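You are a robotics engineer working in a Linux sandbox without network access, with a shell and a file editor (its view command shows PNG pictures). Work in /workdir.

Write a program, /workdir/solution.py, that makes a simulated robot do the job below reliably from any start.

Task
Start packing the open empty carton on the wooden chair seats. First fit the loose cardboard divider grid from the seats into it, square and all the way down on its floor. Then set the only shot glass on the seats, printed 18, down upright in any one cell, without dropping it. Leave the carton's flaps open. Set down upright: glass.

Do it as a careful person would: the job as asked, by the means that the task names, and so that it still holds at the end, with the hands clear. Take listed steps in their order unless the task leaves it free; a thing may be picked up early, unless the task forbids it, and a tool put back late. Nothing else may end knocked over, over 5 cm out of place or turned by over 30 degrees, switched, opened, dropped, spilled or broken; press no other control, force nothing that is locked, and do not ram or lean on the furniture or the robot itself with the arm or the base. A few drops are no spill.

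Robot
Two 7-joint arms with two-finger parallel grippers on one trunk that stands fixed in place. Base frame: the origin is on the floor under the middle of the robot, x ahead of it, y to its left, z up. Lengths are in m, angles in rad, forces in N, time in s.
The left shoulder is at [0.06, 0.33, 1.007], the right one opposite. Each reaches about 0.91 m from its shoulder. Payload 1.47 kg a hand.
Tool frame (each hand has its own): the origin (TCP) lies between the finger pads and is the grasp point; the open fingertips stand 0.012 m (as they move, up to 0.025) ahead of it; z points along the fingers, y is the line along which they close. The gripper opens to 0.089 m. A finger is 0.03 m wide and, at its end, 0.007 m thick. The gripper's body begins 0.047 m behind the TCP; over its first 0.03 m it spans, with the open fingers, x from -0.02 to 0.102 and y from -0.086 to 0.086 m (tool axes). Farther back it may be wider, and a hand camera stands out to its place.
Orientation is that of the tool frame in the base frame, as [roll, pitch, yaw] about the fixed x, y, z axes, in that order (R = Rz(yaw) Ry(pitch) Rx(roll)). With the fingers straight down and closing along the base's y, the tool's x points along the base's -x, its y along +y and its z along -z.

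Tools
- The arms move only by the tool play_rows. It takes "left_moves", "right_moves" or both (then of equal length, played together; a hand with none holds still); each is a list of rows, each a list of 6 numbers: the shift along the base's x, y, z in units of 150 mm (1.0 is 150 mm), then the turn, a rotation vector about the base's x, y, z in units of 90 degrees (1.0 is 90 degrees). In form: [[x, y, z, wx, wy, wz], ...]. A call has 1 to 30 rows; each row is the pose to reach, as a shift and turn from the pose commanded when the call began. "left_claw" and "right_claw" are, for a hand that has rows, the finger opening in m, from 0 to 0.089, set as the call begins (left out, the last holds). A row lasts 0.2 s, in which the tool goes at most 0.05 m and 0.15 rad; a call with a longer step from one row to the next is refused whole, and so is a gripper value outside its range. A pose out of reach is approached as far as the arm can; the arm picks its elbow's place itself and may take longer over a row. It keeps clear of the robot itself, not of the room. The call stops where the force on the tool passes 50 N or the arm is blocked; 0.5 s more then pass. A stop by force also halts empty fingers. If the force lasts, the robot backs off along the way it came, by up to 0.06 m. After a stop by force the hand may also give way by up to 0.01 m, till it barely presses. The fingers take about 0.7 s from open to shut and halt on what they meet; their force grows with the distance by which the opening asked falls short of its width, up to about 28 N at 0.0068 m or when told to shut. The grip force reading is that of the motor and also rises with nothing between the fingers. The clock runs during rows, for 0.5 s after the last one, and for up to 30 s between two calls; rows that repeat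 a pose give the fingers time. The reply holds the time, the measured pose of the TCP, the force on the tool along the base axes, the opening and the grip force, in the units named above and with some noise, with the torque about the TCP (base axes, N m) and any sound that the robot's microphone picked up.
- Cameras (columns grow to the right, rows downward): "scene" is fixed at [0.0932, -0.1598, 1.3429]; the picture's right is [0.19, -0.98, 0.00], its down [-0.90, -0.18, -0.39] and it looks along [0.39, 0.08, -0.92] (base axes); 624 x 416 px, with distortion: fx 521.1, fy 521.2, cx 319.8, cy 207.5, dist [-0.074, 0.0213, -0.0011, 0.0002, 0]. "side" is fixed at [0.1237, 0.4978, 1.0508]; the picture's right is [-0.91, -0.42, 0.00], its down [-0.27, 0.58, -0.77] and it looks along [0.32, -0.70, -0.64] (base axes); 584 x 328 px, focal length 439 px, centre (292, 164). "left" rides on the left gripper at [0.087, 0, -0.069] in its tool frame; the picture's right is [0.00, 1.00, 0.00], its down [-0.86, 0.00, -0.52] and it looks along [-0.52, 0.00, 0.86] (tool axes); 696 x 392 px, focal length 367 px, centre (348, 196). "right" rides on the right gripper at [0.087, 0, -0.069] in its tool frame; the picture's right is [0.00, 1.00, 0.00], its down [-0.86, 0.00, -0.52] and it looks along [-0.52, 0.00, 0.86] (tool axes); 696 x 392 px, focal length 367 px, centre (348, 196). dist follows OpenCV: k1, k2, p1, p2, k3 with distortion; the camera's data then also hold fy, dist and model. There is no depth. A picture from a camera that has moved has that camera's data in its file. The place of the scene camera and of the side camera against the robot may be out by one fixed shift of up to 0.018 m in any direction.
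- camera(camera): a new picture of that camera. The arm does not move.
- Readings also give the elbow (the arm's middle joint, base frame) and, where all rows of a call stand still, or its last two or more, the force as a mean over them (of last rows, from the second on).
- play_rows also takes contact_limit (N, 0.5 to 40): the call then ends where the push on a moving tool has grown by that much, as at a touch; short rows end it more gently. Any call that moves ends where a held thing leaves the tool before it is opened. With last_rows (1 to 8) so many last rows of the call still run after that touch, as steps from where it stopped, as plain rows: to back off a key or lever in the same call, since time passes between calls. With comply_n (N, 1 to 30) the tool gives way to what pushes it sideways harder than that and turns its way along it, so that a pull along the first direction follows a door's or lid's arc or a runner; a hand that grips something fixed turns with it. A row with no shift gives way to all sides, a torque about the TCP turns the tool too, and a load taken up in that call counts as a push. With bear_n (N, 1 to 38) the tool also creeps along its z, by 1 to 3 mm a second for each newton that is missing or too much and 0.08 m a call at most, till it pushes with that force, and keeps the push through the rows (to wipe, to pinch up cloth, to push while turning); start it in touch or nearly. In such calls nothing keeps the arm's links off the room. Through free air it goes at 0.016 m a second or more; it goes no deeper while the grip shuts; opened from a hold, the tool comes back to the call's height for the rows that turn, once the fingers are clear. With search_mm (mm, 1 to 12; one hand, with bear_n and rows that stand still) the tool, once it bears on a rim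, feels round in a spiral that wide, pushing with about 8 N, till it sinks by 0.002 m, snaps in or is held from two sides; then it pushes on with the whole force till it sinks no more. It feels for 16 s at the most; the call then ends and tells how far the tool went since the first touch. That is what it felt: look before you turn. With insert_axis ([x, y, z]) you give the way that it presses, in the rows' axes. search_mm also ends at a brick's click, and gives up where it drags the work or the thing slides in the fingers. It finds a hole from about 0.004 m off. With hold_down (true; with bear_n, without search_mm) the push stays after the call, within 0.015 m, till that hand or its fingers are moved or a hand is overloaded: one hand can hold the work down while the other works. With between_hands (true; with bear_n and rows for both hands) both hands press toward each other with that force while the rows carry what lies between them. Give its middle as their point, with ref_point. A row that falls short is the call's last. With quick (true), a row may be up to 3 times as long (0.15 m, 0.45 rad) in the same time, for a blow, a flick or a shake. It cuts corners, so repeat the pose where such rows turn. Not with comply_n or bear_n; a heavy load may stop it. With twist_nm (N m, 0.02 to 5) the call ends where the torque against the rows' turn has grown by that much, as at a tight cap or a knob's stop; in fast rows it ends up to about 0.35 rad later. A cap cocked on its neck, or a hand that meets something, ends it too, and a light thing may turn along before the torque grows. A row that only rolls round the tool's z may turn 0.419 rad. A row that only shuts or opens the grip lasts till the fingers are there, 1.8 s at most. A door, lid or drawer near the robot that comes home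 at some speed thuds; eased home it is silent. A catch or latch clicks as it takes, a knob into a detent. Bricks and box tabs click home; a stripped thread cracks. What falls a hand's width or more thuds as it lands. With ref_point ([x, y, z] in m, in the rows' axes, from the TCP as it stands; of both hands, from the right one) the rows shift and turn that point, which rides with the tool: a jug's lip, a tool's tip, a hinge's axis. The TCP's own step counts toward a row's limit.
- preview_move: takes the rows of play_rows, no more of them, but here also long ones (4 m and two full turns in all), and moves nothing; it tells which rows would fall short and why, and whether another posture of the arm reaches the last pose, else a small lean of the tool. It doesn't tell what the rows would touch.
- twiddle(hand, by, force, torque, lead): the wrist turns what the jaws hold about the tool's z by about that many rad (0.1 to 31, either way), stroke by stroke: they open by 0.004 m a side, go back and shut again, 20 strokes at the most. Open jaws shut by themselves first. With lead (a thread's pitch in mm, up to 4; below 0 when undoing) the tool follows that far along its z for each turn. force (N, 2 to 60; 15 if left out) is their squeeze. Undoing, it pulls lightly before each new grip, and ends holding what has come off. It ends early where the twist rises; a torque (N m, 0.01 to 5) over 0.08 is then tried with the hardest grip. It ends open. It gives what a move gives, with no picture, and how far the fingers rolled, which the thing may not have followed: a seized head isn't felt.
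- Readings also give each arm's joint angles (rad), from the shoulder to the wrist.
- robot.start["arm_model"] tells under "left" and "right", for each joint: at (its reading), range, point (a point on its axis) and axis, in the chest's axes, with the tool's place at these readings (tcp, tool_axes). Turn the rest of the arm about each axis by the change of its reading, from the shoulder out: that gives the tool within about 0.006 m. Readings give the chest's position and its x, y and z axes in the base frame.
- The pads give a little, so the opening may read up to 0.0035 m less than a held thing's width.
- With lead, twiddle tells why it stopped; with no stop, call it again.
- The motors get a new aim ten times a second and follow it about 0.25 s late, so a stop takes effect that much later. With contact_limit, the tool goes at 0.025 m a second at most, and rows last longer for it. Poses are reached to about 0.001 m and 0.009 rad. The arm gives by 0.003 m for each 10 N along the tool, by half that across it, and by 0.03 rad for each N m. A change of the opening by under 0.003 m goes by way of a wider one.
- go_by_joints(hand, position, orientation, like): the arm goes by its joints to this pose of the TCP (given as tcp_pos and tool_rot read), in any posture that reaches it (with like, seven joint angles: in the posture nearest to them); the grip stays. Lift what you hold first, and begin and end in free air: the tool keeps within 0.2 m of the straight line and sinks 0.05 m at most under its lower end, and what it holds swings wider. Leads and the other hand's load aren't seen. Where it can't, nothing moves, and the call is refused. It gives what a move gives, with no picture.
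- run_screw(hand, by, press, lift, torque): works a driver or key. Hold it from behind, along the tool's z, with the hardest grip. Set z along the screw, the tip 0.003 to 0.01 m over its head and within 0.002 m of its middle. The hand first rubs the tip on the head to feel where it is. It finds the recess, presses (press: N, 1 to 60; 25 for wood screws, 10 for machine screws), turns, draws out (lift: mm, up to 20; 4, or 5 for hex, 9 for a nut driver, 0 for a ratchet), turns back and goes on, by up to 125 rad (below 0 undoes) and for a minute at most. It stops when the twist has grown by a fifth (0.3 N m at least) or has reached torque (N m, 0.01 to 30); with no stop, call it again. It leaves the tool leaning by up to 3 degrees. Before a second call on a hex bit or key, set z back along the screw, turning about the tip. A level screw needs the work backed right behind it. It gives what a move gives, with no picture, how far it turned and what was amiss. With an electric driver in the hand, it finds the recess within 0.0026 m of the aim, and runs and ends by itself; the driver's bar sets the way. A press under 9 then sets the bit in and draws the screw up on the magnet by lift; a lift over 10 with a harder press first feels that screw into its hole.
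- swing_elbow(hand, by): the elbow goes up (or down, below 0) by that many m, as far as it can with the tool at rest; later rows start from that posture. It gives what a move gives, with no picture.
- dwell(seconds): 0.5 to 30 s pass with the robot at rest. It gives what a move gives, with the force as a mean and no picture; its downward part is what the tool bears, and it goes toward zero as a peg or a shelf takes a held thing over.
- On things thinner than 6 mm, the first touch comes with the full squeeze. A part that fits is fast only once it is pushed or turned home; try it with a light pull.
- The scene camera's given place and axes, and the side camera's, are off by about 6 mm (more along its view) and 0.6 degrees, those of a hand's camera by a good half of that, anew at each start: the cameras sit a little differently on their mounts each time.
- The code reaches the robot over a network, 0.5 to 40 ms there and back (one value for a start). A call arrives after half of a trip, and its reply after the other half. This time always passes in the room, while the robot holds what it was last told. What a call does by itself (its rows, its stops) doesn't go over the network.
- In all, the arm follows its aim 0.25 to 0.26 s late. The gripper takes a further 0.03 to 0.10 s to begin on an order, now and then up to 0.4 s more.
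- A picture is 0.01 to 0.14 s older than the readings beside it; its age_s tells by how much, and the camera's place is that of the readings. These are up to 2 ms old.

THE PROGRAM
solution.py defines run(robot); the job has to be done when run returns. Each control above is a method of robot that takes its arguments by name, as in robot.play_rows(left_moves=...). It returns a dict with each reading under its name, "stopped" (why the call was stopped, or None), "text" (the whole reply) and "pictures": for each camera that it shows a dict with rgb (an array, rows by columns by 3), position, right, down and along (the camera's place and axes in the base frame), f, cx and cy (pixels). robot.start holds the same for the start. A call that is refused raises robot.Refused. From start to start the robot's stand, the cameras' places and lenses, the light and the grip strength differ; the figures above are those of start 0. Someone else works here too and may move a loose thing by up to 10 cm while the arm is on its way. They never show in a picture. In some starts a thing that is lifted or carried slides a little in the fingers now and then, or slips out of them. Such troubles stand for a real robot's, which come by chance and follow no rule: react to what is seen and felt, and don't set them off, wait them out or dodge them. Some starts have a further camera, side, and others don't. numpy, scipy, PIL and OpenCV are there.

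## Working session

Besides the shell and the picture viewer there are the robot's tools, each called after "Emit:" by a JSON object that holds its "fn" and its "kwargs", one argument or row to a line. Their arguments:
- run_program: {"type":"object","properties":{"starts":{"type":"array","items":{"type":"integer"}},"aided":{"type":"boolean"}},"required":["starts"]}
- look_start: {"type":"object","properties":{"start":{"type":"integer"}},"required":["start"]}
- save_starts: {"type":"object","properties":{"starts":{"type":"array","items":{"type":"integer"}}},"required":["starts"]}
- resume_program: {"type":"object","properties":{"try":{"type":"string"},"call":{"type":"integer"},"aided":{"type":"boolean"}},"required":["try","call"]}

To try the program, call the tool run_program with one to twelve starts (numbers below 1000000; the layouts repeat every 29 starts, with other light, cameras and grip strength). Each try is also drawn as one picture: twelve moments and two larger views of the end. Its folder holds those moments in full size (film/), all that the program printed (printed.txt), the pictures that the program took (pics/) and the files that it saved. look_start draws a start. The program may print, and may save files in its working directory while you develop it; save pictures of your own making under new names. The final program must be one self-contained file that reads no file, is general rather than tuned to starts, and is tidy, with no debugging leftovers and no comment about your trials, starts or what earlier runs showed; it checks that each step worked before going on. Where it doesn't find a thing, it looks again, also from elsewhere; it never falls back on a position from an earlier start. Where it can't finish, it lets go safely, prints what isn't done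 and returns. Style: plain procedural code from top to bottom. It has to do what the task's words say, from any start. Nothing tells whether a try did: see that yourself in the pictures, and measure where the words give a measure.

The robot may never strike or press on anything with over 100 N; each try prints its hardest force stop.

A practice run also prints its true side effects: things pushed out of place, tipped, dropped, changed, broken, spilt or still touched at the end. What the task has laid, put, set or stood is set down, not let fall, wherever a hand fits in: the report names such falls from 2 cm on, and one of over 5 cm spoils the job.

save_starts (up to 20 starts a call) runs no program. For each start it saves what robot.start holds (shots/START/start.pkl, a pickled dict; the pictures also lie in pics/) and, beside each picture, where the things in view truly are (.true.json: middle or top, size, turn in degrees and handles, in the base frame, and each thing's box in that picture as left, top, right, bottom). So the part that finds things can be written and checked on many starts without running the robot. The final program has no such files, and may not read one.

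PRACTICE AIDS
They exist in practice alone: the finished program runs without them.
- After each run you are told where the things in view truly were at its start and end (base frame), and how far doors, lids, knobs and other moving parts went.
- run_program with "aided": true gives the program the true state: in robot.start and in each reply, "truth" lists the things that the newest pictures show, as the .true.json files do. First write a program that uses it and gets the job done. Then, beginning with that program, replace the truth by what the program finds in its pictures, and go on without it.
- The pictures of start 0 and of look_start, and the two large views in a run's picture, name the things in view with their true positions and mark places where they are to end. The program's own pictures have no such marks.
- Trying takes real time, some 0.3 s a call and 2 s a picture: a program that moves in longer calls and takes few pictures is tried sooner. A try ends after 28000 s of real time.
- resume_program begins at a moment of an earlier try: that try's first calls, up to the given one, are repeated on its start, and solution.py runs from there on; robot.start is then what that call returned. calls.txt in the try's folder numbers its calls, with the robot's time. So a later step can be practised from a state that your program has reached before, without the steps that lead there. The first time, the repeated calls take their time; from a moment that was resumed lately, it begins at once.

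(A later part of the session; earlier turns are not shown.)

```bash
cd /workdir; cat build.sh; wc dev/sol.py; sed -n 1,330p dev/sol.py
```

```text
#!/bin/bash
# dev build: program + harness (+ optional fault file); "final" = program alone
cd /workdir
if [ "$1" = final ]; then cp dev/sol.py solution.py; else cat dev/sol.py dev/wrap.py $1 > solution.py; fi
python3 -c "import ast;ast.parse(open('solution.py').read())" && wc -l solution.py
  848  5511 42636 dev/sol.py
"""Fits the divider grid into the open carton, then stands the shot glass in one of its cells.

The right hand does the work and finds the things by fitting their outlines to its pictures.
The left hand's camera watches the carton while the right one is covered by its load.
A pose is a 4 x 4 matrix. A thing's state is x, y, z of the middle of its foot, its roll,
pitch and yaw and, for the carton, the rise of each flap. Lengths are in m, angles in rad.
"""
import cv2
import numpy as np
from scipy.spatial.distance import cdist
from scipy.spatial.transform import Rotation

# The things.
GRID_HALF = (0.108, 0.0805)
GRID_HEIGHT = 0.056
PITCH = 0.055
STRIP = 0.002
BOARD = 0.003
RIM = 0.069
# Each flap: outward direction, its hinge's distance and height, its length, its half width at hinge and tip.
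FLAPS = [((0, -1), 0.0835, 0.0712, 0.100, 0.1113, 0.1113), ((0, 1), 0.0835, 0.0714, 0.0653, 0.1113, 0.1113),
         ((-1, 0), 0.111, 0.0702, 0.038, 0.080, 0.0743), ((1, 0), 0.111, 0.0702, 0.038, 0.080, 0.0743)]
OPEN_RISES = np.radians([20, 20, 68, 68])
GLASS_HEIGHT = 0.062
GLASS_RADIUS = 0.0252
GLASS_WALL = 0.0016
LAMP_RADIUS = 0.085
LAMP_POLE = (0.051, -0.0033)

# The gripper: the end of an open finger's pad, and boxes (low and high corner) round its body, in tool axes.
PAD_END = (0.0138, 0.0447, 0.011)
BODY = [[(-0.02, -0.086, -0.077), (0.102, 0.086, -0.047)], [(-0.04, -0.065, -0.16), (0.04, 0.065, -0.077)],
        [(0.04, -0.02, -0.11), (0.11, 0.02, -0.077)]]
# For each thing to pack: the opening round it, how deep the fingertips take it, and the width they then read.
OPENING = {"divider": 0.025, "glass": 0.07}
BITE = {"divider": 0.019, "glass": 0.008}
HELD_WIDTH = {"divider": (0.001, 0.006), "glass": (0.044, 0.055)}

# Places to look from (x, y, z, yaw). The last one is home, where the arm takes this posture.
LOOKOUTS = [(0.34, 0.05, 0.68, 0), (0.34, -0.09, 0.72, 0), (0.34, -0.22, 0.70, -0.6)]
OTHER_LOOKOUTS = [(0.36, 0.12, 0.70, -0.8), (0.34, -0.05, 0.64, -1.2), (0.33, -0.20, 0.63, -0.7)]
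HOME_POSTURE = [0.2, 0.25, 0.0, 2.8, -0.3, 0.1, -2.1]
WATCH_POST = (0.38, 0.30, 0.88, 0)

# The search for things: its area and mesh, the heights a seat may have, and the yaws (from, to, step) to try.
AREA = np.array([[0.2, -0.6], [0.8, 0.48]])
MESH = 0.003
BORDER = 80
SEAT_HEIGHTS = np.arange(0.33, 0.5, 0.025)
YAWS = {"carton": (-180, 180, 5), "divider": (-90, 90, 3), "glass": (0, 1, 1), "lamp": (0, 1, 1)}
# How freely a fit may change each number of a state, or of a camera's mount.
LOOSE = np.array([0.01, 0.01, 0.01, 0.05, 0.05, 0.05])
SLIDING = LOOSE * [1, 1, 0, 0, 0, 1]
FREEDOM = {"carton": np.r_[SLIDING, [0.05] * 4], "divider": LOOSE, "glass": SLIDING[:2], "lamp": SLIDING[:2]}
MOUNT_SPREAD = np.array([0.004, 0.004, 0.004, 0.006, 0.006, 0.006])

ROUNDS = 10
UP = np.array([0.0, 0.0, 1.0])


# ---------------------------------------------------------------- Geometry

def turn(vector):
    return cv2.Rodrigues(np.asarray(vector, float))[0]


def turn_between(start, end):
    return Rotation.from_matrix(end[:3, :3] @ start[:3, :3].T).as_rotvec()


def pose_of(state):
    pose = np.eye(4)
    pose[:3, :3], pose[:3, 3] = Rotation.from_euler("xyz", state[3:6]).as_matrix(), state[:3]
    return pose


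def state_of(pose):
    return np.r_[pose[:3, 3], Rotation.from_matrix(pose[:3, :3]).as_euler("xyz")]


def shift(x, y, z):
    return pose_of([x, y, z, 0, 0, 0])


def at_height(pose, height):
    return shift(0, 0, height - pose[2, 3]) @ pose


def fingers_down(x, y, z, yaw, lean=0.0):
    return pose_of([x, y, z, np.pi, lean, np.pi + yaw])


def place(pose, points):
    return points @ pose[:3, :3].T + pose[:3, 3]


def tilt_of(state):
    return np.arccos(np.clip(pose_of(state)[2, 2], -1, 1))


def finger_reach(opening):
    """How far the fingertips stand ahead of the TCP."""
    return np.interp(opening, [0.02, 0.04, 0.05, 0.06, 0.07, 0.089], [0.025, 0.024, 0.0227, 0.021, 0.0185, 0.012])


def line(start, end, count):
    """Points along a line, each followed by the line's direction."""
    start, end = np.array(start, float), np.array(end, float)
    share = (np.arange(count)[:, None] + 0.5) / count
    return np.c_[start + share * (end - start), np.tile((end - start) / np.linalg.norm(end - start), (count, 1))]


def circle(radius, height, count):
    """Points round a level circle, each followed by the circle's direction."""
    angle = np.arange(count) * 2 * np.pi / count
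    cos, sin, zero = np.cos(angle), np.sin(angle), np.zeros(count)
    return np.c_[radius * cos, radius * sin, zero + height, -sin, cos, zero]


def strips():
    """The two ends of the foot of each strip of the divider."""
    x, y = GRID_HALF
    return np.array([[(-x, k * PITCH, 0), (x, k * PITCH, 0)] for k in (-0.5, 0.5)]
                    + [[(k * PITCH, -y, 0), (k * PITCH, y, 0)] for k in (-1, 0, 1)])


def flap_corners(carton):
    """The corners of each flap in the carton's axes: at the hinge, at the tip, at the tip, at the hinge."""
    flaps = []
    for ((x, y), distance, height, length, root, end), rise in zip(FLAPS, carton[6:]):
        out, along = np.array([x, y, 0.0]), np.array([-y, x, 0.0])
        hinge = out * distance + UP * height
        tip = hinge + length * (out * np.cos(rise) + UP * np.sin(rise))
        flaps.append([hinge - root * along, tip - end * along, tip + end * along, hinge + root * along])
    return np.array(flaps)


def outline(kind, state, eye):
    """Points and directions of a thing's sharp edges as seen from eye, and the edges' width.

    The width is above 0 for a bright line, below 0 for a dark line and 0 for a step in colour.
    """
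    pose, width = pose_of(state), 0.0
    eye = (eye - state[:3]) @ pose[:3, :3]
    if kind == "divider":
        parts = [line(start, end, round(np.linalg.norm(end - start) / 0.0054)) for start, end in strips() + GRID_HEIGHT * UP]
        width = STRIP
    elif kind == "glass":
        parts, width = [circle(GLASS_RADIUS - GLASS_WALL / 2, GLASS_HEIGHT, 60)], -GLASS_WALL
    elif kind == "lamp":
        parts = [circle(LAMP_RADIUS, 0.0, 80)]
        parts[0][parts[0][:, :2] @ eye[:2] < LAMP_RADIUS ** 2, 2] = 0.013
    elif kind == "fingers":
        x, y, z = PAD_END
        parts = [line([-0.010, side * y, z], [0.008, side * y, z], 5) for side in (-1, 1)]
        parts += [line([x, side * (y + 0.003), z], [x, side * (y + 0.006), z], 3) for side in (-1, 1)]
    else:
        parts = []
        for corners, flap in zip(flap_corners(state), FLAPS):
            across = np.cross(corners[1] - corners[0], corners[2] - corners[1])
            across /= np.linalg.norm(across)
            for start, end, count in zip(corners, corners[1:], (int(flap[3] / 0.004), 30, int(flap[3] / 0.004))):
                # Of the board's two faces, the one that makes the silhouette counts.
                sight = eye - (start + end) / 2
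                face = np.sign(sight @ across) * np.sign(sight @ np.cross(across, end - start)) * across * BOARD / 2
                parts.append(line(start + face, end + face, count))
    edges = np.vstack(parts)
    return place(pose, edges[:, :3]), edges[:, 3:] @ pose[:3, :3].T, width


# ---------------------------------------------------------------- Seeing

def project(view, mount, points):
    """The pixels of points; mount is the camera's shift and turn against its given place."""
    local = ((points - view["eye"]) @ view["axes"] - mount[:3]) @ turn(mount[3:])
    return view["centre"] + view["f"] * local[:, :2] / np.maximum(local[:, 2:], 1e-3)


def hidden_by(view, shapes):
    """The view less what these convex shapes cover."""
    free = np.full_like(view["free"], 255)
    for corners in shapes:
        cv2.fillConvexPoly(free, cv2.convexHull(project(view, view["mount"], corners).astype(np.int32)), 0)
    return dict(view, free=view["free"] & cv2.erode(free, np.ones((11, 11), np.uint8), borderValue=0))


def past_flaps(views, carton):
    return [hidden_by(view, place(pose_of(carton), flap_corners(carton))) for view in views]


def sample(image, pixels):
    return cv2.remap(image, pixels.astype(np.float32), None, cv2.INTER_LINEAR)


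def find_edges(view, mount, kind, state, reach):
    """Looks across the outline for the edge at each of its points, up to reach pixels away."""
    points, directions, width = outline(kind, state, view["eye"])
    pixels = project(view, mount, points)
    tangent = project(view, mount, points + 1e-3 * directions) - pixels
    tangent /= np.linalg.norm(tangent, axis=1, keepdims=True) + 1e-9
    normal = tangent[:, ::-1] * [1, -1]
    steps = np.arange(-reach, reach, 0.25)

    def slope(offsets):
        centres = pixels[:, None] + normal[:, None] * offsets[..., None]
        ahead, behind = (np.mean([sample(view["image"], centres + (side * normal + k * tangent)[:, None])
                                  for k in range(-3, 4)], axis=0) for side in (0.8, -0.8))
        return (ahead - behind) / (ahead + behind + 40)

    if width:
        sideways = np.cross(directions, pose_of(state)[:3, 2]) * width / 2
        half = np.abs(np.sum((project(view, mount, points + sideways) - pixels) * normal, axis=1))
        half = np.clip(half, 0.8, 8)[:, None]
        rising, falling = slope(steps - half).mean(axis=2), -slope(steps + half).mean(axis=2)
        response = (rising + falling) / 2 + np.minimum(rising, falling)
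        if width < 0:
            response = np.maximum(response, -(rising + falling) / 2 - np.maximum(rising, falling))
    else:
        response = np.sqrt(np.mean(slope(steps[None]) ** 2, axis=2))
    inner, steps = response[:, 1:-1], steps[1:-1]
    merit = inner * ((inner >= response[:, :-2]) & (inner > response[:, 2:])) * (1 - 0.5 * (steps / reach) ** 2)
    offset = steps[merit.argmax(axis=1)]
    seen = (sample(view["free"], pixels[None])[0] > 250) | (kind == "fingers")
    found = seen & (merit.max(axis=1) > 0.02)
    return {"view": view, "kind": kind, "seen": seen, "found": found, "offset": offset[found],
            "normal": normal[found], "pixels": (pixels + normal * offset[:, None])[found]}


def misses(edges, mount, state):
    """How many pixels the outline lies beside the edges that were found for it."""
    points = outline(edges["kind"], state, edges["view"]["eye"])[0][edges["found"]]
    return np.sum((project(edges["view"], mount, points) - edges["pixels"]) * edges["normal"], axis=1)


def solve(residuals, values, prior, spread, tolerance):
    """A step of least squares that hardly heeds misses over tolerance and keeps near prior by spread."""
    free = np.flatnonzero(spread)
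    units = np.eye(len(values))[free]
    miss = residuals(values)
    slopes = np.array([residuals(values + 1e-5 * unit) - miss for unit in units]) / 1e-5
    step = np.zeros(len(free))
    for _ in range(12):
        weighted = slopes / (1 + ((miss + step @ slopes) / tolerance) ** 2)
        step = -np.linalg.solve(weighted @ slopes.T + np.diag(spread[free] ** -2.0),
                                weighted @ miss + (values - prior)[free] / spread[free] ** 2)
    return values + step @ units


def fit(views, kind, state, spread, calibrate=False):
    """Fits a thing's state to its edges in the views of one camera; returns it with the camera's mount.

    To calibrate, the mount is fitted too, with the help of the open fingers' own edges.
    """
    values = prior = np.r_[views[0]["mount"], state]
    spread = np.r_[MOUNT_SPREAD * calibrate, spread, np.zeros(len(state) - len(spread))]
    distance = min(np.linalg.norm(state[:3] + GRID_HEIGHT * UP - view["eye"]) for view in views)
    widest = (0.012 if calibrate or kind == "lamp" else 0.008) * views[0]["f"] / max(distance, 0.12)
    for reach in np.geomspace(widest, 2.5, 8 if calibrate else 4):
        thing = [find_edges(view, values[:6], kind, values[6:], reach) for view in views]
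        fingers = [find_edges(view, values[:6], "fingers", view["hand"], 2 * reach)
                   for view in views if calibrate and reach < widest / 2]
        values = solve(lambda v: np.concatenate([misses(edges, v[:6], v[6:]) for edges in thing]
                                                + [misses(edges, v[:6], edges["view"]["hand"]) for edges in fingers]),
                       values, prior, spread, reach / 5)
    return values[6:], values[:6]


def support(views, kind, state, slack=2.0):
    """The share of the outline in view that lies on edges, and a score that also grows with their number."""
    edges = [find_edges(view, view["mount"], kind, state, slack + 1.5) for view in views]
    hits = sum(np.sum(np.abs(each["offset"]) <= slack) for each in edges)
    seen = sum(each["seen"].sum() for each in edges)
    return hits / max(seen, 45), hits - seen / 2


def best_fit(views, kind, guesses, spread, share=0.75):
    """The best supported fit from these guesses, or None if too little of it lies on edges."""
    states = [fit(views, kind, guess, spread)[0] for guess in guesses]
    if kind == "divider":
        # A grid also matches fairly well one cell off.
        states = [state_of(pose_of(state) @ shift(x * PITCH, y * PITCH, 0))
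                  for state in states for x in (0, -1, 1) for y in (0, -1, 1)]
    state = max(states, key=lambda state: support(views, kind, state)[1])
    return state if support(views, kind, state)[0] >= share else None


def still_there(views, kind, state, tolerance, share=0.75):
    """A thing's exact state, which has to be within tolerance of this one."""
    found = best_fit(views, kind, [state], FREEDOM[kind], share)
    check(found is not None and np.linalg.norm(found[:3] - state[:3]) < tolerance, f"the {kind} is no longer where it was")
    return found


def pole_contrast(views, lamp, yaw):
    """How much darker than both its sides the lamp's pole would be at this heading of the lamp."""
    axis, total = place(pose_of(np.r_[lamp[:5], yaw]), line([*LAMP_POLE, 0.025], [*LAMP_POLE, 0.12], 20)[:, :3]), 0
    for view in views:
        aside = np.cross(axis[0] - view["eye"], UP) / np.linalg.norm((axis[0] - view["eye"])[:2])
        pixels = np.array([project(view, view["mount"], axis + offset * aside) for offset in (-0.01, 0.01, -0.006, 0.006)])
        light = np.log(sample(view["image"], pixels).mean(axis=2) + 10)
        contrast = np.clip(light[:2].min(axis=0) - light[2:].max(axis=0), -0.2, 0.6)
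        total += contrast @ (sample(view["free"], pixels).min(axis=0) > 250)
    return total


def edge_maps(view, height, width):
    """The picture laid on a level plane, as votes for an edge of this width in each of eight directions."""
    plane = np.array([[MESH / 4, 0, AREA[0, 0]], [0, MESH / 4, AREA[0, 1]], [0, 0, height]])
    lens = np.array([[view["f"], 0, view["centre"][0]], [0, view["f"], view["centre"][1]], [0, 0, 1]])
    mapping = lens @ view["axes"].T @ (plane - np.outer(view["eye"], UP))
    size = tuple(4 * np.round((AREA[1] - AREA[0]) / MESH).astype(int))
    light = np.log(view["image"] + 20)
    shade = light.mean(axis=2) if width else light[..., 0] - light[..., 2]
    flat, free = (cv2.warpPerspective(image, mapping, size, flags=cv2.WARP_INVERSE_MAP | cv2.INTER_LINEAR)
                  for image in (shade, view["free"]))
    flat = cv2.GaussianBlur(flat, (0, 0), 1.2)
    free = cv2.erode(free, np.ones((9, 9), np.uint8))[::4, ::4] > 250
    gx, gy, gxx, gxy, gyy = (cv2.Sobel(flat, -1, dx, dy) for dx, dy in ((1, 0), (0, 1), (2, 0), (1, 1), (0, 2)))
    maps = []
    for angle in np.arange(8) * np.pi / 8:
        cos, sin = np.float32([np.cos(angle), np.sin(angle)])
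        if width:
            across = sin * sin * gxx - 2 * sin * cos * gxy + cos * cos * gyy
            response = ((-across if width > 0 else across) - np.abs(gxx + gyy - across)) / 0.1
        else:
            response = (np.abs(cos * gy - sin * gx) - 2 * np.abs(cos * gx + sin * gy)) / 0.3
        response = cv2.dilate(np.log1p(np.maximum(response, 0)), np.ones((7, 7), np.uint8))[::4, ::4] * free
        maps.append(np.pad((response - cv2.blur(response, (11, 11)) - 0.05) * free, BORDER))
    return maps
```

```bash
cd /workdir; sed -n 330,900p dev/sol.py
```

```text
def search(view, kind, heights):
    """The likeliest states of a thing that stands level at one of these heights."""
    maps, peaks = {}, []
    rest = OPEN_RISES if kind == "carton" else []
    for height in heights:
        for yaw in np.radians(np.arange(*YAWS[kind])):
            points, directions, width = outline(kind, np.r_[0, 0, height, 0, 0, yaw, rest], -view["axes"][:, 2])
            votes = 0
            for point, direction in zip(points[::2], directions[::2]):
                level = round(point[2] / 0.005)
                if level not in maps:
                    maps[level] = edge_maps(view, level * 0.005, width)
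                chart = maps[level][round(np.arctan2(direction[1], direction[0]) * 8 / np.pi) % 8]
                column, row = np.round(point[:2] / MESH).astype(int)
                votes += chart[BORDER + row:row - BORDER, BORDER + column:column - BORDER]
            for _ in range(4):
                row, column = np.unravel_index(votes.argmax(), votes.shape)
                peaks.append((votes[row, column], np.r_[AREA[0] + MESH * np.array([column, row]), height, 0, 0, yaw, rest]))
                votes[max(row - 4, 0):row + 5, max(column - 4, 0):column + 5] = 0
    states = []
    for _, state in sorted(peaks, key=lambda peak: -peak[0]):
        if len(states) < 4 and all(np.linalg.norm(state[:3] - other[:3]) > 0.015 for other in states):
            states.append(state)
    return states


# ---------------------------------------------------------------- Moving and looking

def check(condition, complaint):
    if not condition:
        raise RuntimeError(complaint)


def tool_pose(world, hand="right"):
    return pose_of(np.r_[world["reading"][hand + "_tcp_pos"], world["reading"][hand + "_tool_rot"]])


def move(world, goal, step=0.035, hand="right", pause=1, **options):
    """Moves a hand straight to a pose by so many m a row; tells whether it got there."""
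    here = tool_pose(world, hand)
    way, spin = goal[:3, 3] - here[:3, 3], turn_between(here, goal)
    count = int(min(max(np.linalg.norm(way) / step, np.linalg.norm(spin) / min(4 * step + 0.01, 0.12)) + 1, 30 - pause))
    shares = np.r_[np.arange(1, count + 1) / count, np.ones(pause)]
    rows = np.outer(shares, np.r_[way / 0.15, spin / (np.pi / 2)]).tolist()
    world["reading"] = world["robot"].play_rows(**{hand + "_moves": rows}, **options)
    return not world["reading"]["stopped"] and np.linalg.norm(tool_pose(world, hand)[:3, 3] - goal[:3, 3]) < 0.008


def travel(world, goal, step=0.035, **options):
    """A move that has to arrive."""
    check(move(world, goal, step, **options), f"the hand didn't get through: {world['reading']['stopped'] or 'out of reach'}")


def set_opening(world, opening):
    move(world, tool_pose(world), pause=4, right_claw=opening)


def holding(world):
    low, high = HELD_WIDTH.get(world["load"], (0, 0))
    return low < world["reading"]["right_width"] < high


def look(world, hand="right"):
    """A picture of a hand's camera with its data, and a mask of what the fingers leave free."""
    picture = world["robot"].camera(camera=hand)["pictures"][hand]
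    tool, opening = tool_pose(world, hand), world["reading"][hand + "_width"]
    view = {"image": np.asarray(picture["rgb"], np.float32), "eye": np.array(picture["position"]),
            "axes": np.array([picture["right"], picture["down"], picture["along"]]).T, "f": picture["f"],
            "centre": np.array([picture["cx"], picture["cy"]]), "mount": world["mount"][hand], "hand": state_of(tool),
            "free": np.full(np.shape(picture["rgb"])[:2], 255, np.uint8)}
    tip = finger_reach(opening)
    finger = np.array([[x, opening / 2 + y, z] for x in (-0.015, 0.015)
                       for y, z in ((0, tip), (0.008, tip), (0.022, -0.035), (0, -0.035))])
    return hidden_by(view, [place(tool, finger * [1, side, 1]) for side in (-1, 1)])


def look_from(world, lookouts):
    views = []
    for lookout in lookouts:
        travel(world, fingers_down(*lookout), right_claw=0.089)
        views.append(look(world))
    return views


def go_home(world):
    """Takes the right arm to its home posture, in which the bulge of its wrist points away from the room's side."""
    home = fingers_down(*LOOKOUTS[-1])
    travel(world, home)
    position, orientation = np.split(state_of(home), 2)
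    world["reading"] = world["robot"].go_by_joints(hand="right", position=position.tolist(),
                                                   orientation=orientation.tolist(), like=HOME_POSTURE)
    check(not world["reading"]["stopped"], "the arm didn't get into its home posture")


# ---------------------------------------------------------------- Finding the things

def calibrate(world):
    """Draws the hands back, then finds the carton, the seats' height and how the right camera sits on its mount."""
    travel(world, fingers_down(*WATCH_POST), hand="left", left_claw=0.089)
    here = tool_pose(world)
    travel(world, shift(min(LOOKOUTS[-1][0] - here[0, 3], 0), 0, 0) @ here)
    go_home(world)
    for lookouts in (LOOKOUTS[::-1], OTHER_LOOKOUTS[::-1]):
        views = look_from(world, lookouts)
        guesses = search(views[-1], "carton", SEAT_HEIGHTS)
        guesses = [fit(views[-1:], "carton", guess, LOOSE * [1, 1, 2, 0, 0, 1])[0] for guess in guesses]
        carton = max(guesses, key=lambda state: support(views[-1:], "carton", state)[1])
        if support(views[-1:], "carton", carton, 3.0)[0] > 0.6:
            break
    else:
        check(False, "the carton wasn't found")
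    x, y, z = carton[:3]
    views += look_from(world, [(x - 0.03, y + 0.03, z + 0.24, -0.8, -0.2), (x + 0.02, y + 0.02, z + 0.22, -2.35, -0.1),
                               (x, y, z + 0.24, -1.57, -0.25)])
    carton, mount = fit(views, "carton", carton, np.r_[LOOSE * [1, 1, 1, 0, 0, 1], [0.1] * 4], calibrate=True)
    check(all(support([dict(view, mount=mount)], "carton", carton)[0] > 0.7 for view in views[2:]),
          "the pictures of the carton don't agree")
    world["mount"]["right"], world["carton"] = mount, carton


def in_carton(world, state):
    return np.all(np.abs(place(np.linalg.inv(pose_of(world["carton"])), state[:3])[:2]) < GRID_HALF)


def locate(world, views, kind):
    """A thing's state in these views, or None. It is sought all over the seats unless it is plainly where it was."""
    seat = world["carton"][2]
    if kind != "carton":
        views = past_flaps(views, world["carton"])
    state = best_fit(views, kind, [world[kind]], FREEDOM[kind], 0.9) if kind in world else None
    # A divider that has slipped may have come to lie on the carton.
    for heights in [[seat]] + [seat + np.arange(0.012, 0.1, 0.012)] * (kind == "divider"):
        if state is None:
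            guesses = [guess for view in views for guess in search(view, kind, heights)]
            for guess in guesses:
                guess[2] += BOARD * (kind in BITE and in_carton(world, guess))
            guesses.sort(key=lambda guess: -support(views, kind, guess, 5.0)[1])
            state = best_fit(views, kind, guesses[:5], FREEDOM[kind])
    return state


def survey(world):
    """Finds every thing afresh, from other places too if need be, and ends at home."""
    x, y, z = world["carton"][:3]
    views = look_from(world, [(x, y - 0.01, z + 0.22, -1.57, -0.1)] + LOOKOUTS)
    for kind in ("carton", "lamp", "divider", "glass"):
        state = locate(world, views, kind)
        if state is None:
            views = look_from(world, OTHER_LOOKOUTS + LOOKOUTS[-1:])
            state = locate(world, views, kind)
        check(state is not None, f"the {kind} wasn't found" + (" standing upright" if kind == "glass" else ""))
        world[kind] = state
    world["lamp"][5] = max(np.radians(np.arange(-180, 180)), key=lambda yaw: pole_contrast(views, world["lamp"], yaw))
    go_home(world)
    world["mount"]["left"] = fit([look(world, "left")], "carton", world["carton"], [], calibrate=True)[1]


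def watch_carton(world):
    """Checks the carton's place from the left hand, past the right arm; tells how far it has moved."""
    views, before = [look(world, "left")], world["carton"]
    carton = best_fit(views, "carton", [before], SLIDING, 0.6)
    if carton is None:
        guesses = [np.r_[guess[:6], before[6:]] for guess in search(views[0], "carton", before[2:3])]
        carton = best_fit(views, "carton", guesses + [before], SLIDING, 0.5)
    check(carton is not None, "the carton can't be made out")
    moved = np.linalg.norm(carton[:2] - before[:2]) + 0.1 * abs(carton[5] - before[5])
    if moved > 0.0015:
        world["carton"] = carton
    return moved


def see_hold(world):
    """Measures the load's pose in tool axes, as it may have slid or swivelled in the fingers; returns the view."""
    kind, tool = world["load"], tool_pose(world)
    check(holding(world), f"the {kind} has slipped out of the fingers")
    view, expected = look(world), state_of(tool @ world["hold"])
    views = [view]
    if kind == "glass":
        # Its rim also shows in front of the fingers, but tells its tilt poorly: what still matches is kept.
        views = [dict(view, free=np.full_like(view["free"], 255))]
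        if support(views, kind, expected)[0] > 0.7:
            return view
    state = best_fit(views, kind, [expected], LOOSE, 0.85)
    if state is None:
        slides = [pose_of([x, 0, z, 0, swivel, 0])
                  for x in (0, -0.008, 0.008) for z in (0, 0.008) for swivel in (0, -0.15, 0.15)]
        state = best_fit(views, kind, [state_of(tool @ slide @ world["hold"]) for slide in slides], LOOSE, 0.7)
    check(state is not None, f"the {kind} can't be made out in the fingers")
    world["hold"] = np.linalg.inv(tool) @ pose_of(state)
    return view


def divider_is_in(world):
    """Whether the divider stands square on the carton's floor."""
    within = state_of(np.linalg.inv(pose_of(world["carton"])) @ pose_of(world["divider"]))
    return (np.abs(within[:3] - BOARD * UP).max() < 0.003 and tilt_of(within) < 0.025 and abs(np.sin(within[5])) < 0.035)


# ---------------------------------------------------------------- Planning a way

def arm_at(world, angles):
    """The right arm's joint points and axes, and its tool's pose, at these joint angles."""
    model, chest = world["robot"].start["arm_model"]["right"], np.eye(4)
    chest[:3, :3], chest[:3, 3] = np.transpose(world["reading"]["chest axes"]), world["reading"]["chest position"]
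    points, axes = [], []
    for point, axis, angle in zip(np.array(model["point"]), np.array(model["axis"]), angles - model["at"]):
        points.append(place(chest, point))
        axes.append(chest[:3, :3] @ axis)
        joint = np.eye(4)
        joint[:3, :3] = turn(axis * angle)
        joint[:3, 3] = point - joint[:3, :3] @ point
        chest = chest @ joint
    tool = np.eye(4)
    tool[:3, :3], tool[:3, 3] = np.transpose(model["tool_axes"]), model["tcp"]
    return np.array(points), np.array(axes), chest @ tool


def arm_balls(points, axes, tool):
    """Centres and radii of balls that enclose the wrist and the forearm."""
    wrist, flange, bulge = points[5], points[6], -axes[5]
    forearm = axes[4] * np.sign(axes[4] @ (points[3] - wrist))
    balls = [(wrist + side * bulge + up * forearm, radius) for side, up, radius in (
        (0, 0, 0.05), (0.05, 0, 0.055), (0.055, 0.05, 0.055), (0.035, 0.1, 0.05), (0, 0.15, 0.05), (0, 0.2, 0.052), (0, 0.26, 0.055))]
    balls += [(flange + along * tool[:3, 2], 0.048) for along in (-0.09, -0.045, 0, 0.05)]
    return np.array([ball[0] for ball in balls]), np.array([ball[1] for ball in balls])


def obstacles(world, kind):
    """What is in the way of fetching this thing: rows of x, y, z, radius and the gap wanted."""
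    lamp, carton = pose_of(world["lamp"]), pose_of(world["carton"])
    ring = circle(0.112, 0, 32)[:, :2] @ [[0.26, 0.97, 0], [-0.686, 0.182, 0.7]] + [-0.028, 0.031, 0.431]
    pole = line([*LAMP_POLE, 0.02], [*LAMP_POLE, 0.35], 16)
    holder = line([*LAMP_POLE, 0.305], [0.01, 0.193, 0.305], 10)
    shares = np.linspace(0, 1, 16)[:, None]
    flaps = [a + shares * (b - a) for c in flap_corners(world["carton"])
             for a, b in zip(c[0] + shares[::3] * (c[1] - c[0]), c[3] + shares[::3] * (c[2] - c[3]))]
    # The room beyond the lamp, at the side of the seats, is not known, so it counts as a wall.
    side = min(lamp[1, 3] - LAMP_RADIUS - 0.015, world[kind][1] - 0.055)
    wall = [(x, side - 0.1, z) for x in np.arange(0.2, 0.7, 0.04) for z in np.arange(0.45, 1.05, 0.04)]
    if kind == "divider":
        other = (place(pose_of(world["glass"]), line([0, 0, 0], [0, 0, 0.045], 3)[:, :3]), 0.03, 0.01)
    else:
        other = (outline("divider", world["divider"], UP)[0][::3], STRIP, 0.01)
    groups = [(place(lamp, ring), 0.02, 0.03), (place(lamp, pole[:, :3]), 0.014, 0.03), (place(lamp, holder[:, :3]), 0.022, 0.03),
              (place(lamp, circle(LAMP_RADIUS - 0.01, 0.01, 40)[:, :3]), 0.011, 0.005),
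              (place(carton, np.vstack(flaps)), BOARD / 2, 0.002), (np.array(wall), 0.1, 0.015), other]
    return np.vstack([np.c_[points, np.tile([radius, gap], (len(points), 1))] for points, radius, gap in groups])


def box_distances(pose, boxes, points):
    """How far each point is from the nearest of the boxes, which are given in the axes of pose."""
    local, boxes = ((points - pose[:3, 3]) @ pose[:3, :3])[:, None], np.array(boxes)
    return np.linalg.norm(np.maximum(np.maximum(boxes[:, 0] - local, local - boxes[:, 1]), 0), axis=2).min(axis=1)


def follow(world, goals):
    """Yields the goal's number, the tool's pose and the joint angles all along straight moves to these goals."""
    angles, here = np.array(world["reading"]["right_joint angles"]), tool_pose(world)
    for leg, goal in enumerate(goals):
        way, spin = goal[:3, 3] - here[:3, 3], turn_between(here, goal)
        count = int(max(np.linalg.norm(way) / 0.02, np.linalg.norm(spin) / 0.15)) + 1
        for share in np.arange(1, count + 1) / count:
            pose = shift(*way * share) @ here
            pose[:3, :3] = turn(spin * share) @ here[:3, :3]
            points, axes, tool = arm_at(world, angles)
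            jacobian = np.c_[np.cross(axes, tool[:3, 3] - points), axes].T
            angles = angles + np.linalg.pinv(jacobian, 1e-3) @ np.r_[pose[:3, 3] - tool[:3, 3], turn_between(tool, pose)]
            yield leg, pose, angles
        here = goal


def crowding(world, kind, things, pose, angles, hold=None):
    """How badly the arm and its load cut into the gaps wanted; infinite if the arm touches or nears a joint's end."""
    half = OPENING[kind] / 2 + 0.008
    hand = BODY + [[(-0.015, -half, -0.047), (0.015, half, finger_reach(OPENING[kind]))]]
    centres, radii = arm_balls(*arm_at(world, angles))
    distances = [np.minimum((cdist(things[:, :3], centres) - radii).min(axis=1), box_distances(pose, hand, things[:, :3]))]
    if hold is not None:
        load = (strips() + [[-0.007, -0.007, 0], [0.007, 0.007, GRID_HEIGHT]] if kind == "divider"
                else [[(-0.026, -0.026, 0), (0.026, 0.026, GLASS_HEIGHT)]])
        distances.append(box_distances(pose @ hold, load, things[:, :3]))
    cuts = np.max(1 - (np.array(distances) - things[:, 3]) / things[:, 4], axis=1, initial=0)
    low, high = np.transpose(world["robot"].start["arm_model"]["right"]["range"])
    return np.sum(cuts ** 2) if cuts[0] < 1 and np.all((low + 0.1 < angles) & (angles < high - 0.1)) else np.inf


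def grips(kind, state):
    """Tool poses for taking a thing, each with a measure of its drawbacks.

    Closing along the base's x keeps the wrist's last joint near the middle of its range.
    """
    if kind == "divider":
        top = GRID_HEIGHT - BITE[kind] + finger_reach(0)
        spots = [(x * PITCH, y * PITCH, yaw) for x in (-1, 0, 1) for y in (-1, 0, 1) for yaw in (-np.pi / 2, np.pi / 2)]
        spots += [(x * PITCH, y * PITCH, yaw) for x in (-1.5, -0.5, 0.5, 1.5) for y in (-0.5, 0.5) for yaw in (0, np.pi)]
        options = [(6 * np.hypot(x, y), pose_of(state) @ fingers_down(x, y, top, yaw)) for x, y, yaw in spots]
    else:
        x, y, z = place(pose_of(state), GLASS_HEIGHT * UP) - BITE[kind] * UP
        options = [(3 * abs(lean), fingers_down(x, y, z, yaw, lean) @ shift(0, 0, -finger_reach(2 * GLASS_RADIUS)))
                   for yaw in np.radians(np.arange(-180, 1, 30)) for lean in (0, -0.12, 0.12, -0.24, 0.24)]
    handy = fingers_down(0, 0, 0, -np.pi / 2)
    return [(drawback + 0.3 * np.linalg.norm(turn_between(handy, grip)), grip) for drawback, grip in options]


def carrying_height(world):
    """The height at which a load's foot passes well over the flaps."""
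    return world["carton"][2] + flap_corners(world["carton"])[..., 2].max() + 0.025


def plan(world, kind):
    """The roomiest way to a thing and back: a high and a low pose at a free spot, one just over the grip, the grip."""
    things, state = obstacles(world, kind), world[kind]
    rise = max(carrying_height(world) - state[2], 0.05)
    options = [(drawback + 5 * crowding(world, kind, things, *list(follow(world, [grip]))[-1][1:]), grip)
               for drawback, grip in grips(kind, state)]
    asides = sorted(((x, y) for x in (0, -0.03, -0.06, -0.1) for y in (0.12, 0.08, 0.04, 0, -0.012, -0.03, -0.06, -0.1)),
                    key=lambda aside: np.hypot(*aside))
    least, best = np.inf, None
    for drawback, grip in sorted(options, key=lambda option: option[0])[:6]:
        hold, over = np.linalg.inv(grip) @ pose_of(state), shift(0, 0, BITE[kind] + 0.022) @ grip
        above_carton = shift(*world["carton"][:2] - state[:2], rise) @ grip
        for aside in asides:
            high, low = shift(*aside, rise) @ grip, shift(*aside, 0) @ over
            cost = drawback + 2 * np.hypot(*aside)
            for leg, pose, angles in follow(world, [high, low, over, shift(0, 0, 0.008) @ grip, low, high, above_carton]):
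                cost += crowding(world, kind, things, pose, angles, hold if leg > 3 else None)
                if cost >= least:
                    break
            else:
                least, best = cost, (high, low, over, grip)
    check(best is not None, f"there is no clear way to the {kind}")
    return best


# ---------------------------------------------------------------- The job

def move_load(world, pose, step, **options):
    """Moves the hand so that the load comes to this pose; tells whether it got there."""
    arrived = move(world, pose @ np.linalg.inv(world["hold"]), step, **options)
    check(holding(world), f"the {world['load']} has slipped out of the fingers")
    return arrived


def level_load(world, x, y, z):
    """The pose of the load standing level at this place, with the heading that it has."""
    return pose_of([x, y, z, 0, 0, state_of(tool_pose(world) @ world["hold"])[5]])


def pick_up(world, kind):
    """Takes a thing, after seeing from close by that it is still there, and lifts it at a free spot."""
    high, low, over, grip = plan(world, kind)
    travel(world, high, right_claw=OPENING[kind])
    world["way out"] = [high]
    travel(world, low)
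    world["way out"] = [low, high]
    travel(world, over, 0.025)
    planned = world[kind]
    state = still_there(past_flaps([look(world)], world["carton"]), kind, planned, 0.008)
    grip = pose_of(state) @ np.linalg.inv(pose_of(planned)) @ grip
    check(move(world, grip, 0.004, contact_limit=2.5), f"the fingers met something on their way down to the {kind}")
    state = still_there(past_flaps([look(world)], world["carton"]), kind, state, 0.003)
    move(world, grip, pause=4, right_claw=0.0)
    world["load"], world["hold"] = kind, np.linalg.inv(tool_pose(world)) @ pose_of(state)
    check(holding(world), f"the fingers didn't get hold of the {kind}")
    travel(world, shift(0, 0, 0.008) @ grip, 0.004, contact_limit=5)
    travel(world, low, 0.005, contact_limit=3)
    world["way out"] = [high]
    travel(world, high, 0.02)
    world["way out"], world["way back"] = [], [high, low, shift(0, 0, 0.008) @ grip]


def carry_to_carton(world, target):
    """Brings the load, level, over the pose that target gives; follows the carton if that has been moved."""
    see_hold(world)
    for _ in range(4):
        pose = at_height(target(world), carrying_height(world))
        lean = np.arccos(-(pose @ np.linalg.inv(world["hold"]))[2, 2])
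        check(lean < 0.35, f"the {world['load']} has swivelled too far in the fingers")
        here = (tool_pose(world) @ world["hold"])[:3, 3]
        if abs(here[2] - pose[2, 3]) > 0.008 or tilt_of(state_of(tool_pose(world) @ world["hold"])) > 0.05:
            check(move_load(world, level_load(world, here[0], here[1], pose[2, 3]), 0.015), "the load can't be raised")
        check(move_load(world, pose, 0.025), "the way to the carton is blocked")
        world["way out"] = [tool_pose(world)]
        if watch_carton(world) < 0.01:
            return
    check(False, "the carton doesn't stay in its place")


def carton_floor(world):
    """The pose of the divider on the carton's floor, by whichever of its two headings is nearer to the present one."""
    heading = state_of(tool_pose(world) @ world["hold"])[5] if world["load"] == "divider" else world["divider"][5]
    x, y, z, _, _, yaw = world["carton"][:6]
    return pose_of([x, y, z + BOARD, 0, 0, yaw + np.pi * round((heading - yaw) / np.pi)])


def let_go(world):
    """Opens the fingers a little round a load that stands, and lifts them off it."""
    kind, world["load"] = world["load"], None
    del world[kind]
    set_opening(world, OPENING[kind] - 0.006)
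    move(world, shift(0, 0, BITE[kind] + 0.015) @ tool_pose(world), 0.005)


def lower_divider(world):
    """Lowers the divider into the carton; tells whether it has come down on the floor.

    It has only a millimetre of play. So it goes in with one corner low, is drawn against the
    two walls at that corner, and is levelled as it sinks, which lets the other sides in.
    """
    floor = carton_floor(world)
    rim = at_height(floor, world["carton"][2] + RIM)
    dip = np.eye(4)
    dip[:3, :3] = turn(floor[:3, :3].T @ pose_of(world["carton"])[:3, :3] @ [-0.136, 0.09, 0])
    toward = pose_of(world["carton"])[:3, :3]

    def pose(x, y, z, tilt):
        return shift(*toward @ [x, y, z]) @ rim @ (dip if tilt else np.eye(4))

    check(move_load(world, pose(-0.002, -0.003, 0.03, True), 0.01), "the way down to the carton is blocked")
    see_hold(world)
    for goal, step in ((pose(-0.002, -0.003, 0.001, True), 0.004), (pose(0.003, 0.003, 0, True), 0.002),
                       (pose(0.0045, 0.005, -0.008, False), 0.002)):
        if not move_load(world, goal, step, contact_limit=2.5):
            return False
    for limit in (2.5, 5):
        move_load(world, pose(0.0035, 0.004, BOARD - RIM - 0.006, False), 0.003, contact_limit=limit)
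        gap = (tool_pose(world) @ world["hold"])[2, 3] - floor[2, 3]
        if not 0.002 < gap < 0.03:
            break
    see_hold(world)
    state = state_of(tool_pose(world) @ world["hold"])
    return abs(state[2] - floor[2, 3]) < 0.003 and tilt_of(state) < 0.04


def middle_cell(world):
    """The pose of the glass in the nearer of the divider's two middle cells."""
    cells = place(carton_floor(world), np.array([[-PITCH / 2, 0, 0], [PITCH / 2, 0, 0]]))
    return level_load(world, *cells[cells[:, 0].argmin()])


def lower_glass(world):
    """Lowers the glass into its cell; tells whether it has come down on the floor."""
    cell = middle_cell(world)
    grid = state_of(carton_floor(world))
    within = np.linalg.inv(pose_of(grid)) @ cell
    for height in (GRID_HEIGHT + 0.015, 0.03):
        if not move_load(world, shift(0, 0, height) @ cell, 0.005, contact_limit=2.5):
            return False
        grid = still_there([see_hold(world)], "divider", grid, 0.01, 0.6)
        cell = pose_of(grid) @ within
    move_load(world, shift(0, 0, -0.005) @ cell, 0.002, contact_limit=2)
    see_hold(world)
    state = state_of(tool_pose(world) @ world["hold"])
    return state[2] - cell[2, 3] < 0.012 and tilt_of(state) < 0.12


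def pack(world, kind, target, lower):
    """Picks a thing up and stands it in the carton; where it catches, lifts it and aims again."""
    pick_up(world, kind)
    for _ in range(3):
        carry_to_carton(world, target)
        if lower(world):
            let_go(world)
            return
        withdraw(world)
    check(False, f"the {kind} doesn't go in")


def withdraw(world):
    """Goes straight up, then back to free air by the way that the hand came."""
    if world["way out"]:
        here = tool_pose(world)
        move(world, at_height(here, max(here[2, 3], world["way out"][0][2, 3])), 0.01)
    while world["way out"]:
        move(world, world["way out"].pop(0), 0.025)


def clear_hand(world):
    """Sets down what the hand still holds where it was taken from, and leaves the hand in free air."""
    if holding(world):
        if world["way back"]:
            withdraw(world)
            for pose in world["way back"]:
                if not move(world, pose, 0.01, contact_limit=2.5):
                    break
            world["way out"] = world["way back"][1::-1]
        x, y = (tool_pose(world) @ world["hold"])[:2, 3]
        pose = level_load(world, x, y, world["carton"][2] - 0.005)
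        move(world, pose @ np.linalg.inv(world["hold"]), 0.004, contact_limit=2.5)
        let_go(world)
    elif world["load"]:
        set_opening(world, OPENING[world["load"]])
    world["load"], world["way back"] = None, []
    withdraw(world)


def run(robot):
    world = {"robot": robot, "reading": robot.start, "mount": {"left": np.zeros(6), "right": np.zeros(6)},
             "load": None, "way out": [], "way back": []}
    left_to_do = "the divider and the glass are not in the carton"
    for _ in range(ROUNDS):
        try:
            if "carton" not in world:
                calibrate(world)
            survey(world)
            if not divider_is_in(world):
                pack(world, "divider", carton_floor, lower_divider)
            elif not in_carton(world, world["glass"]):
                left_to_do = "the glass is not standing in a cell"
                pack(world, "glass", middle_cell, lower_glass)
            else:
                print("Done: the divider is on the carton's floor and the glass stands in a cell.")
                return
        except (RuntimeError, robot.Refused) as trouble:
            print(f"Trouble: {trouble}.")
        clear_hand(world)
    print(f"Not done: {left_to_do}.")
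```

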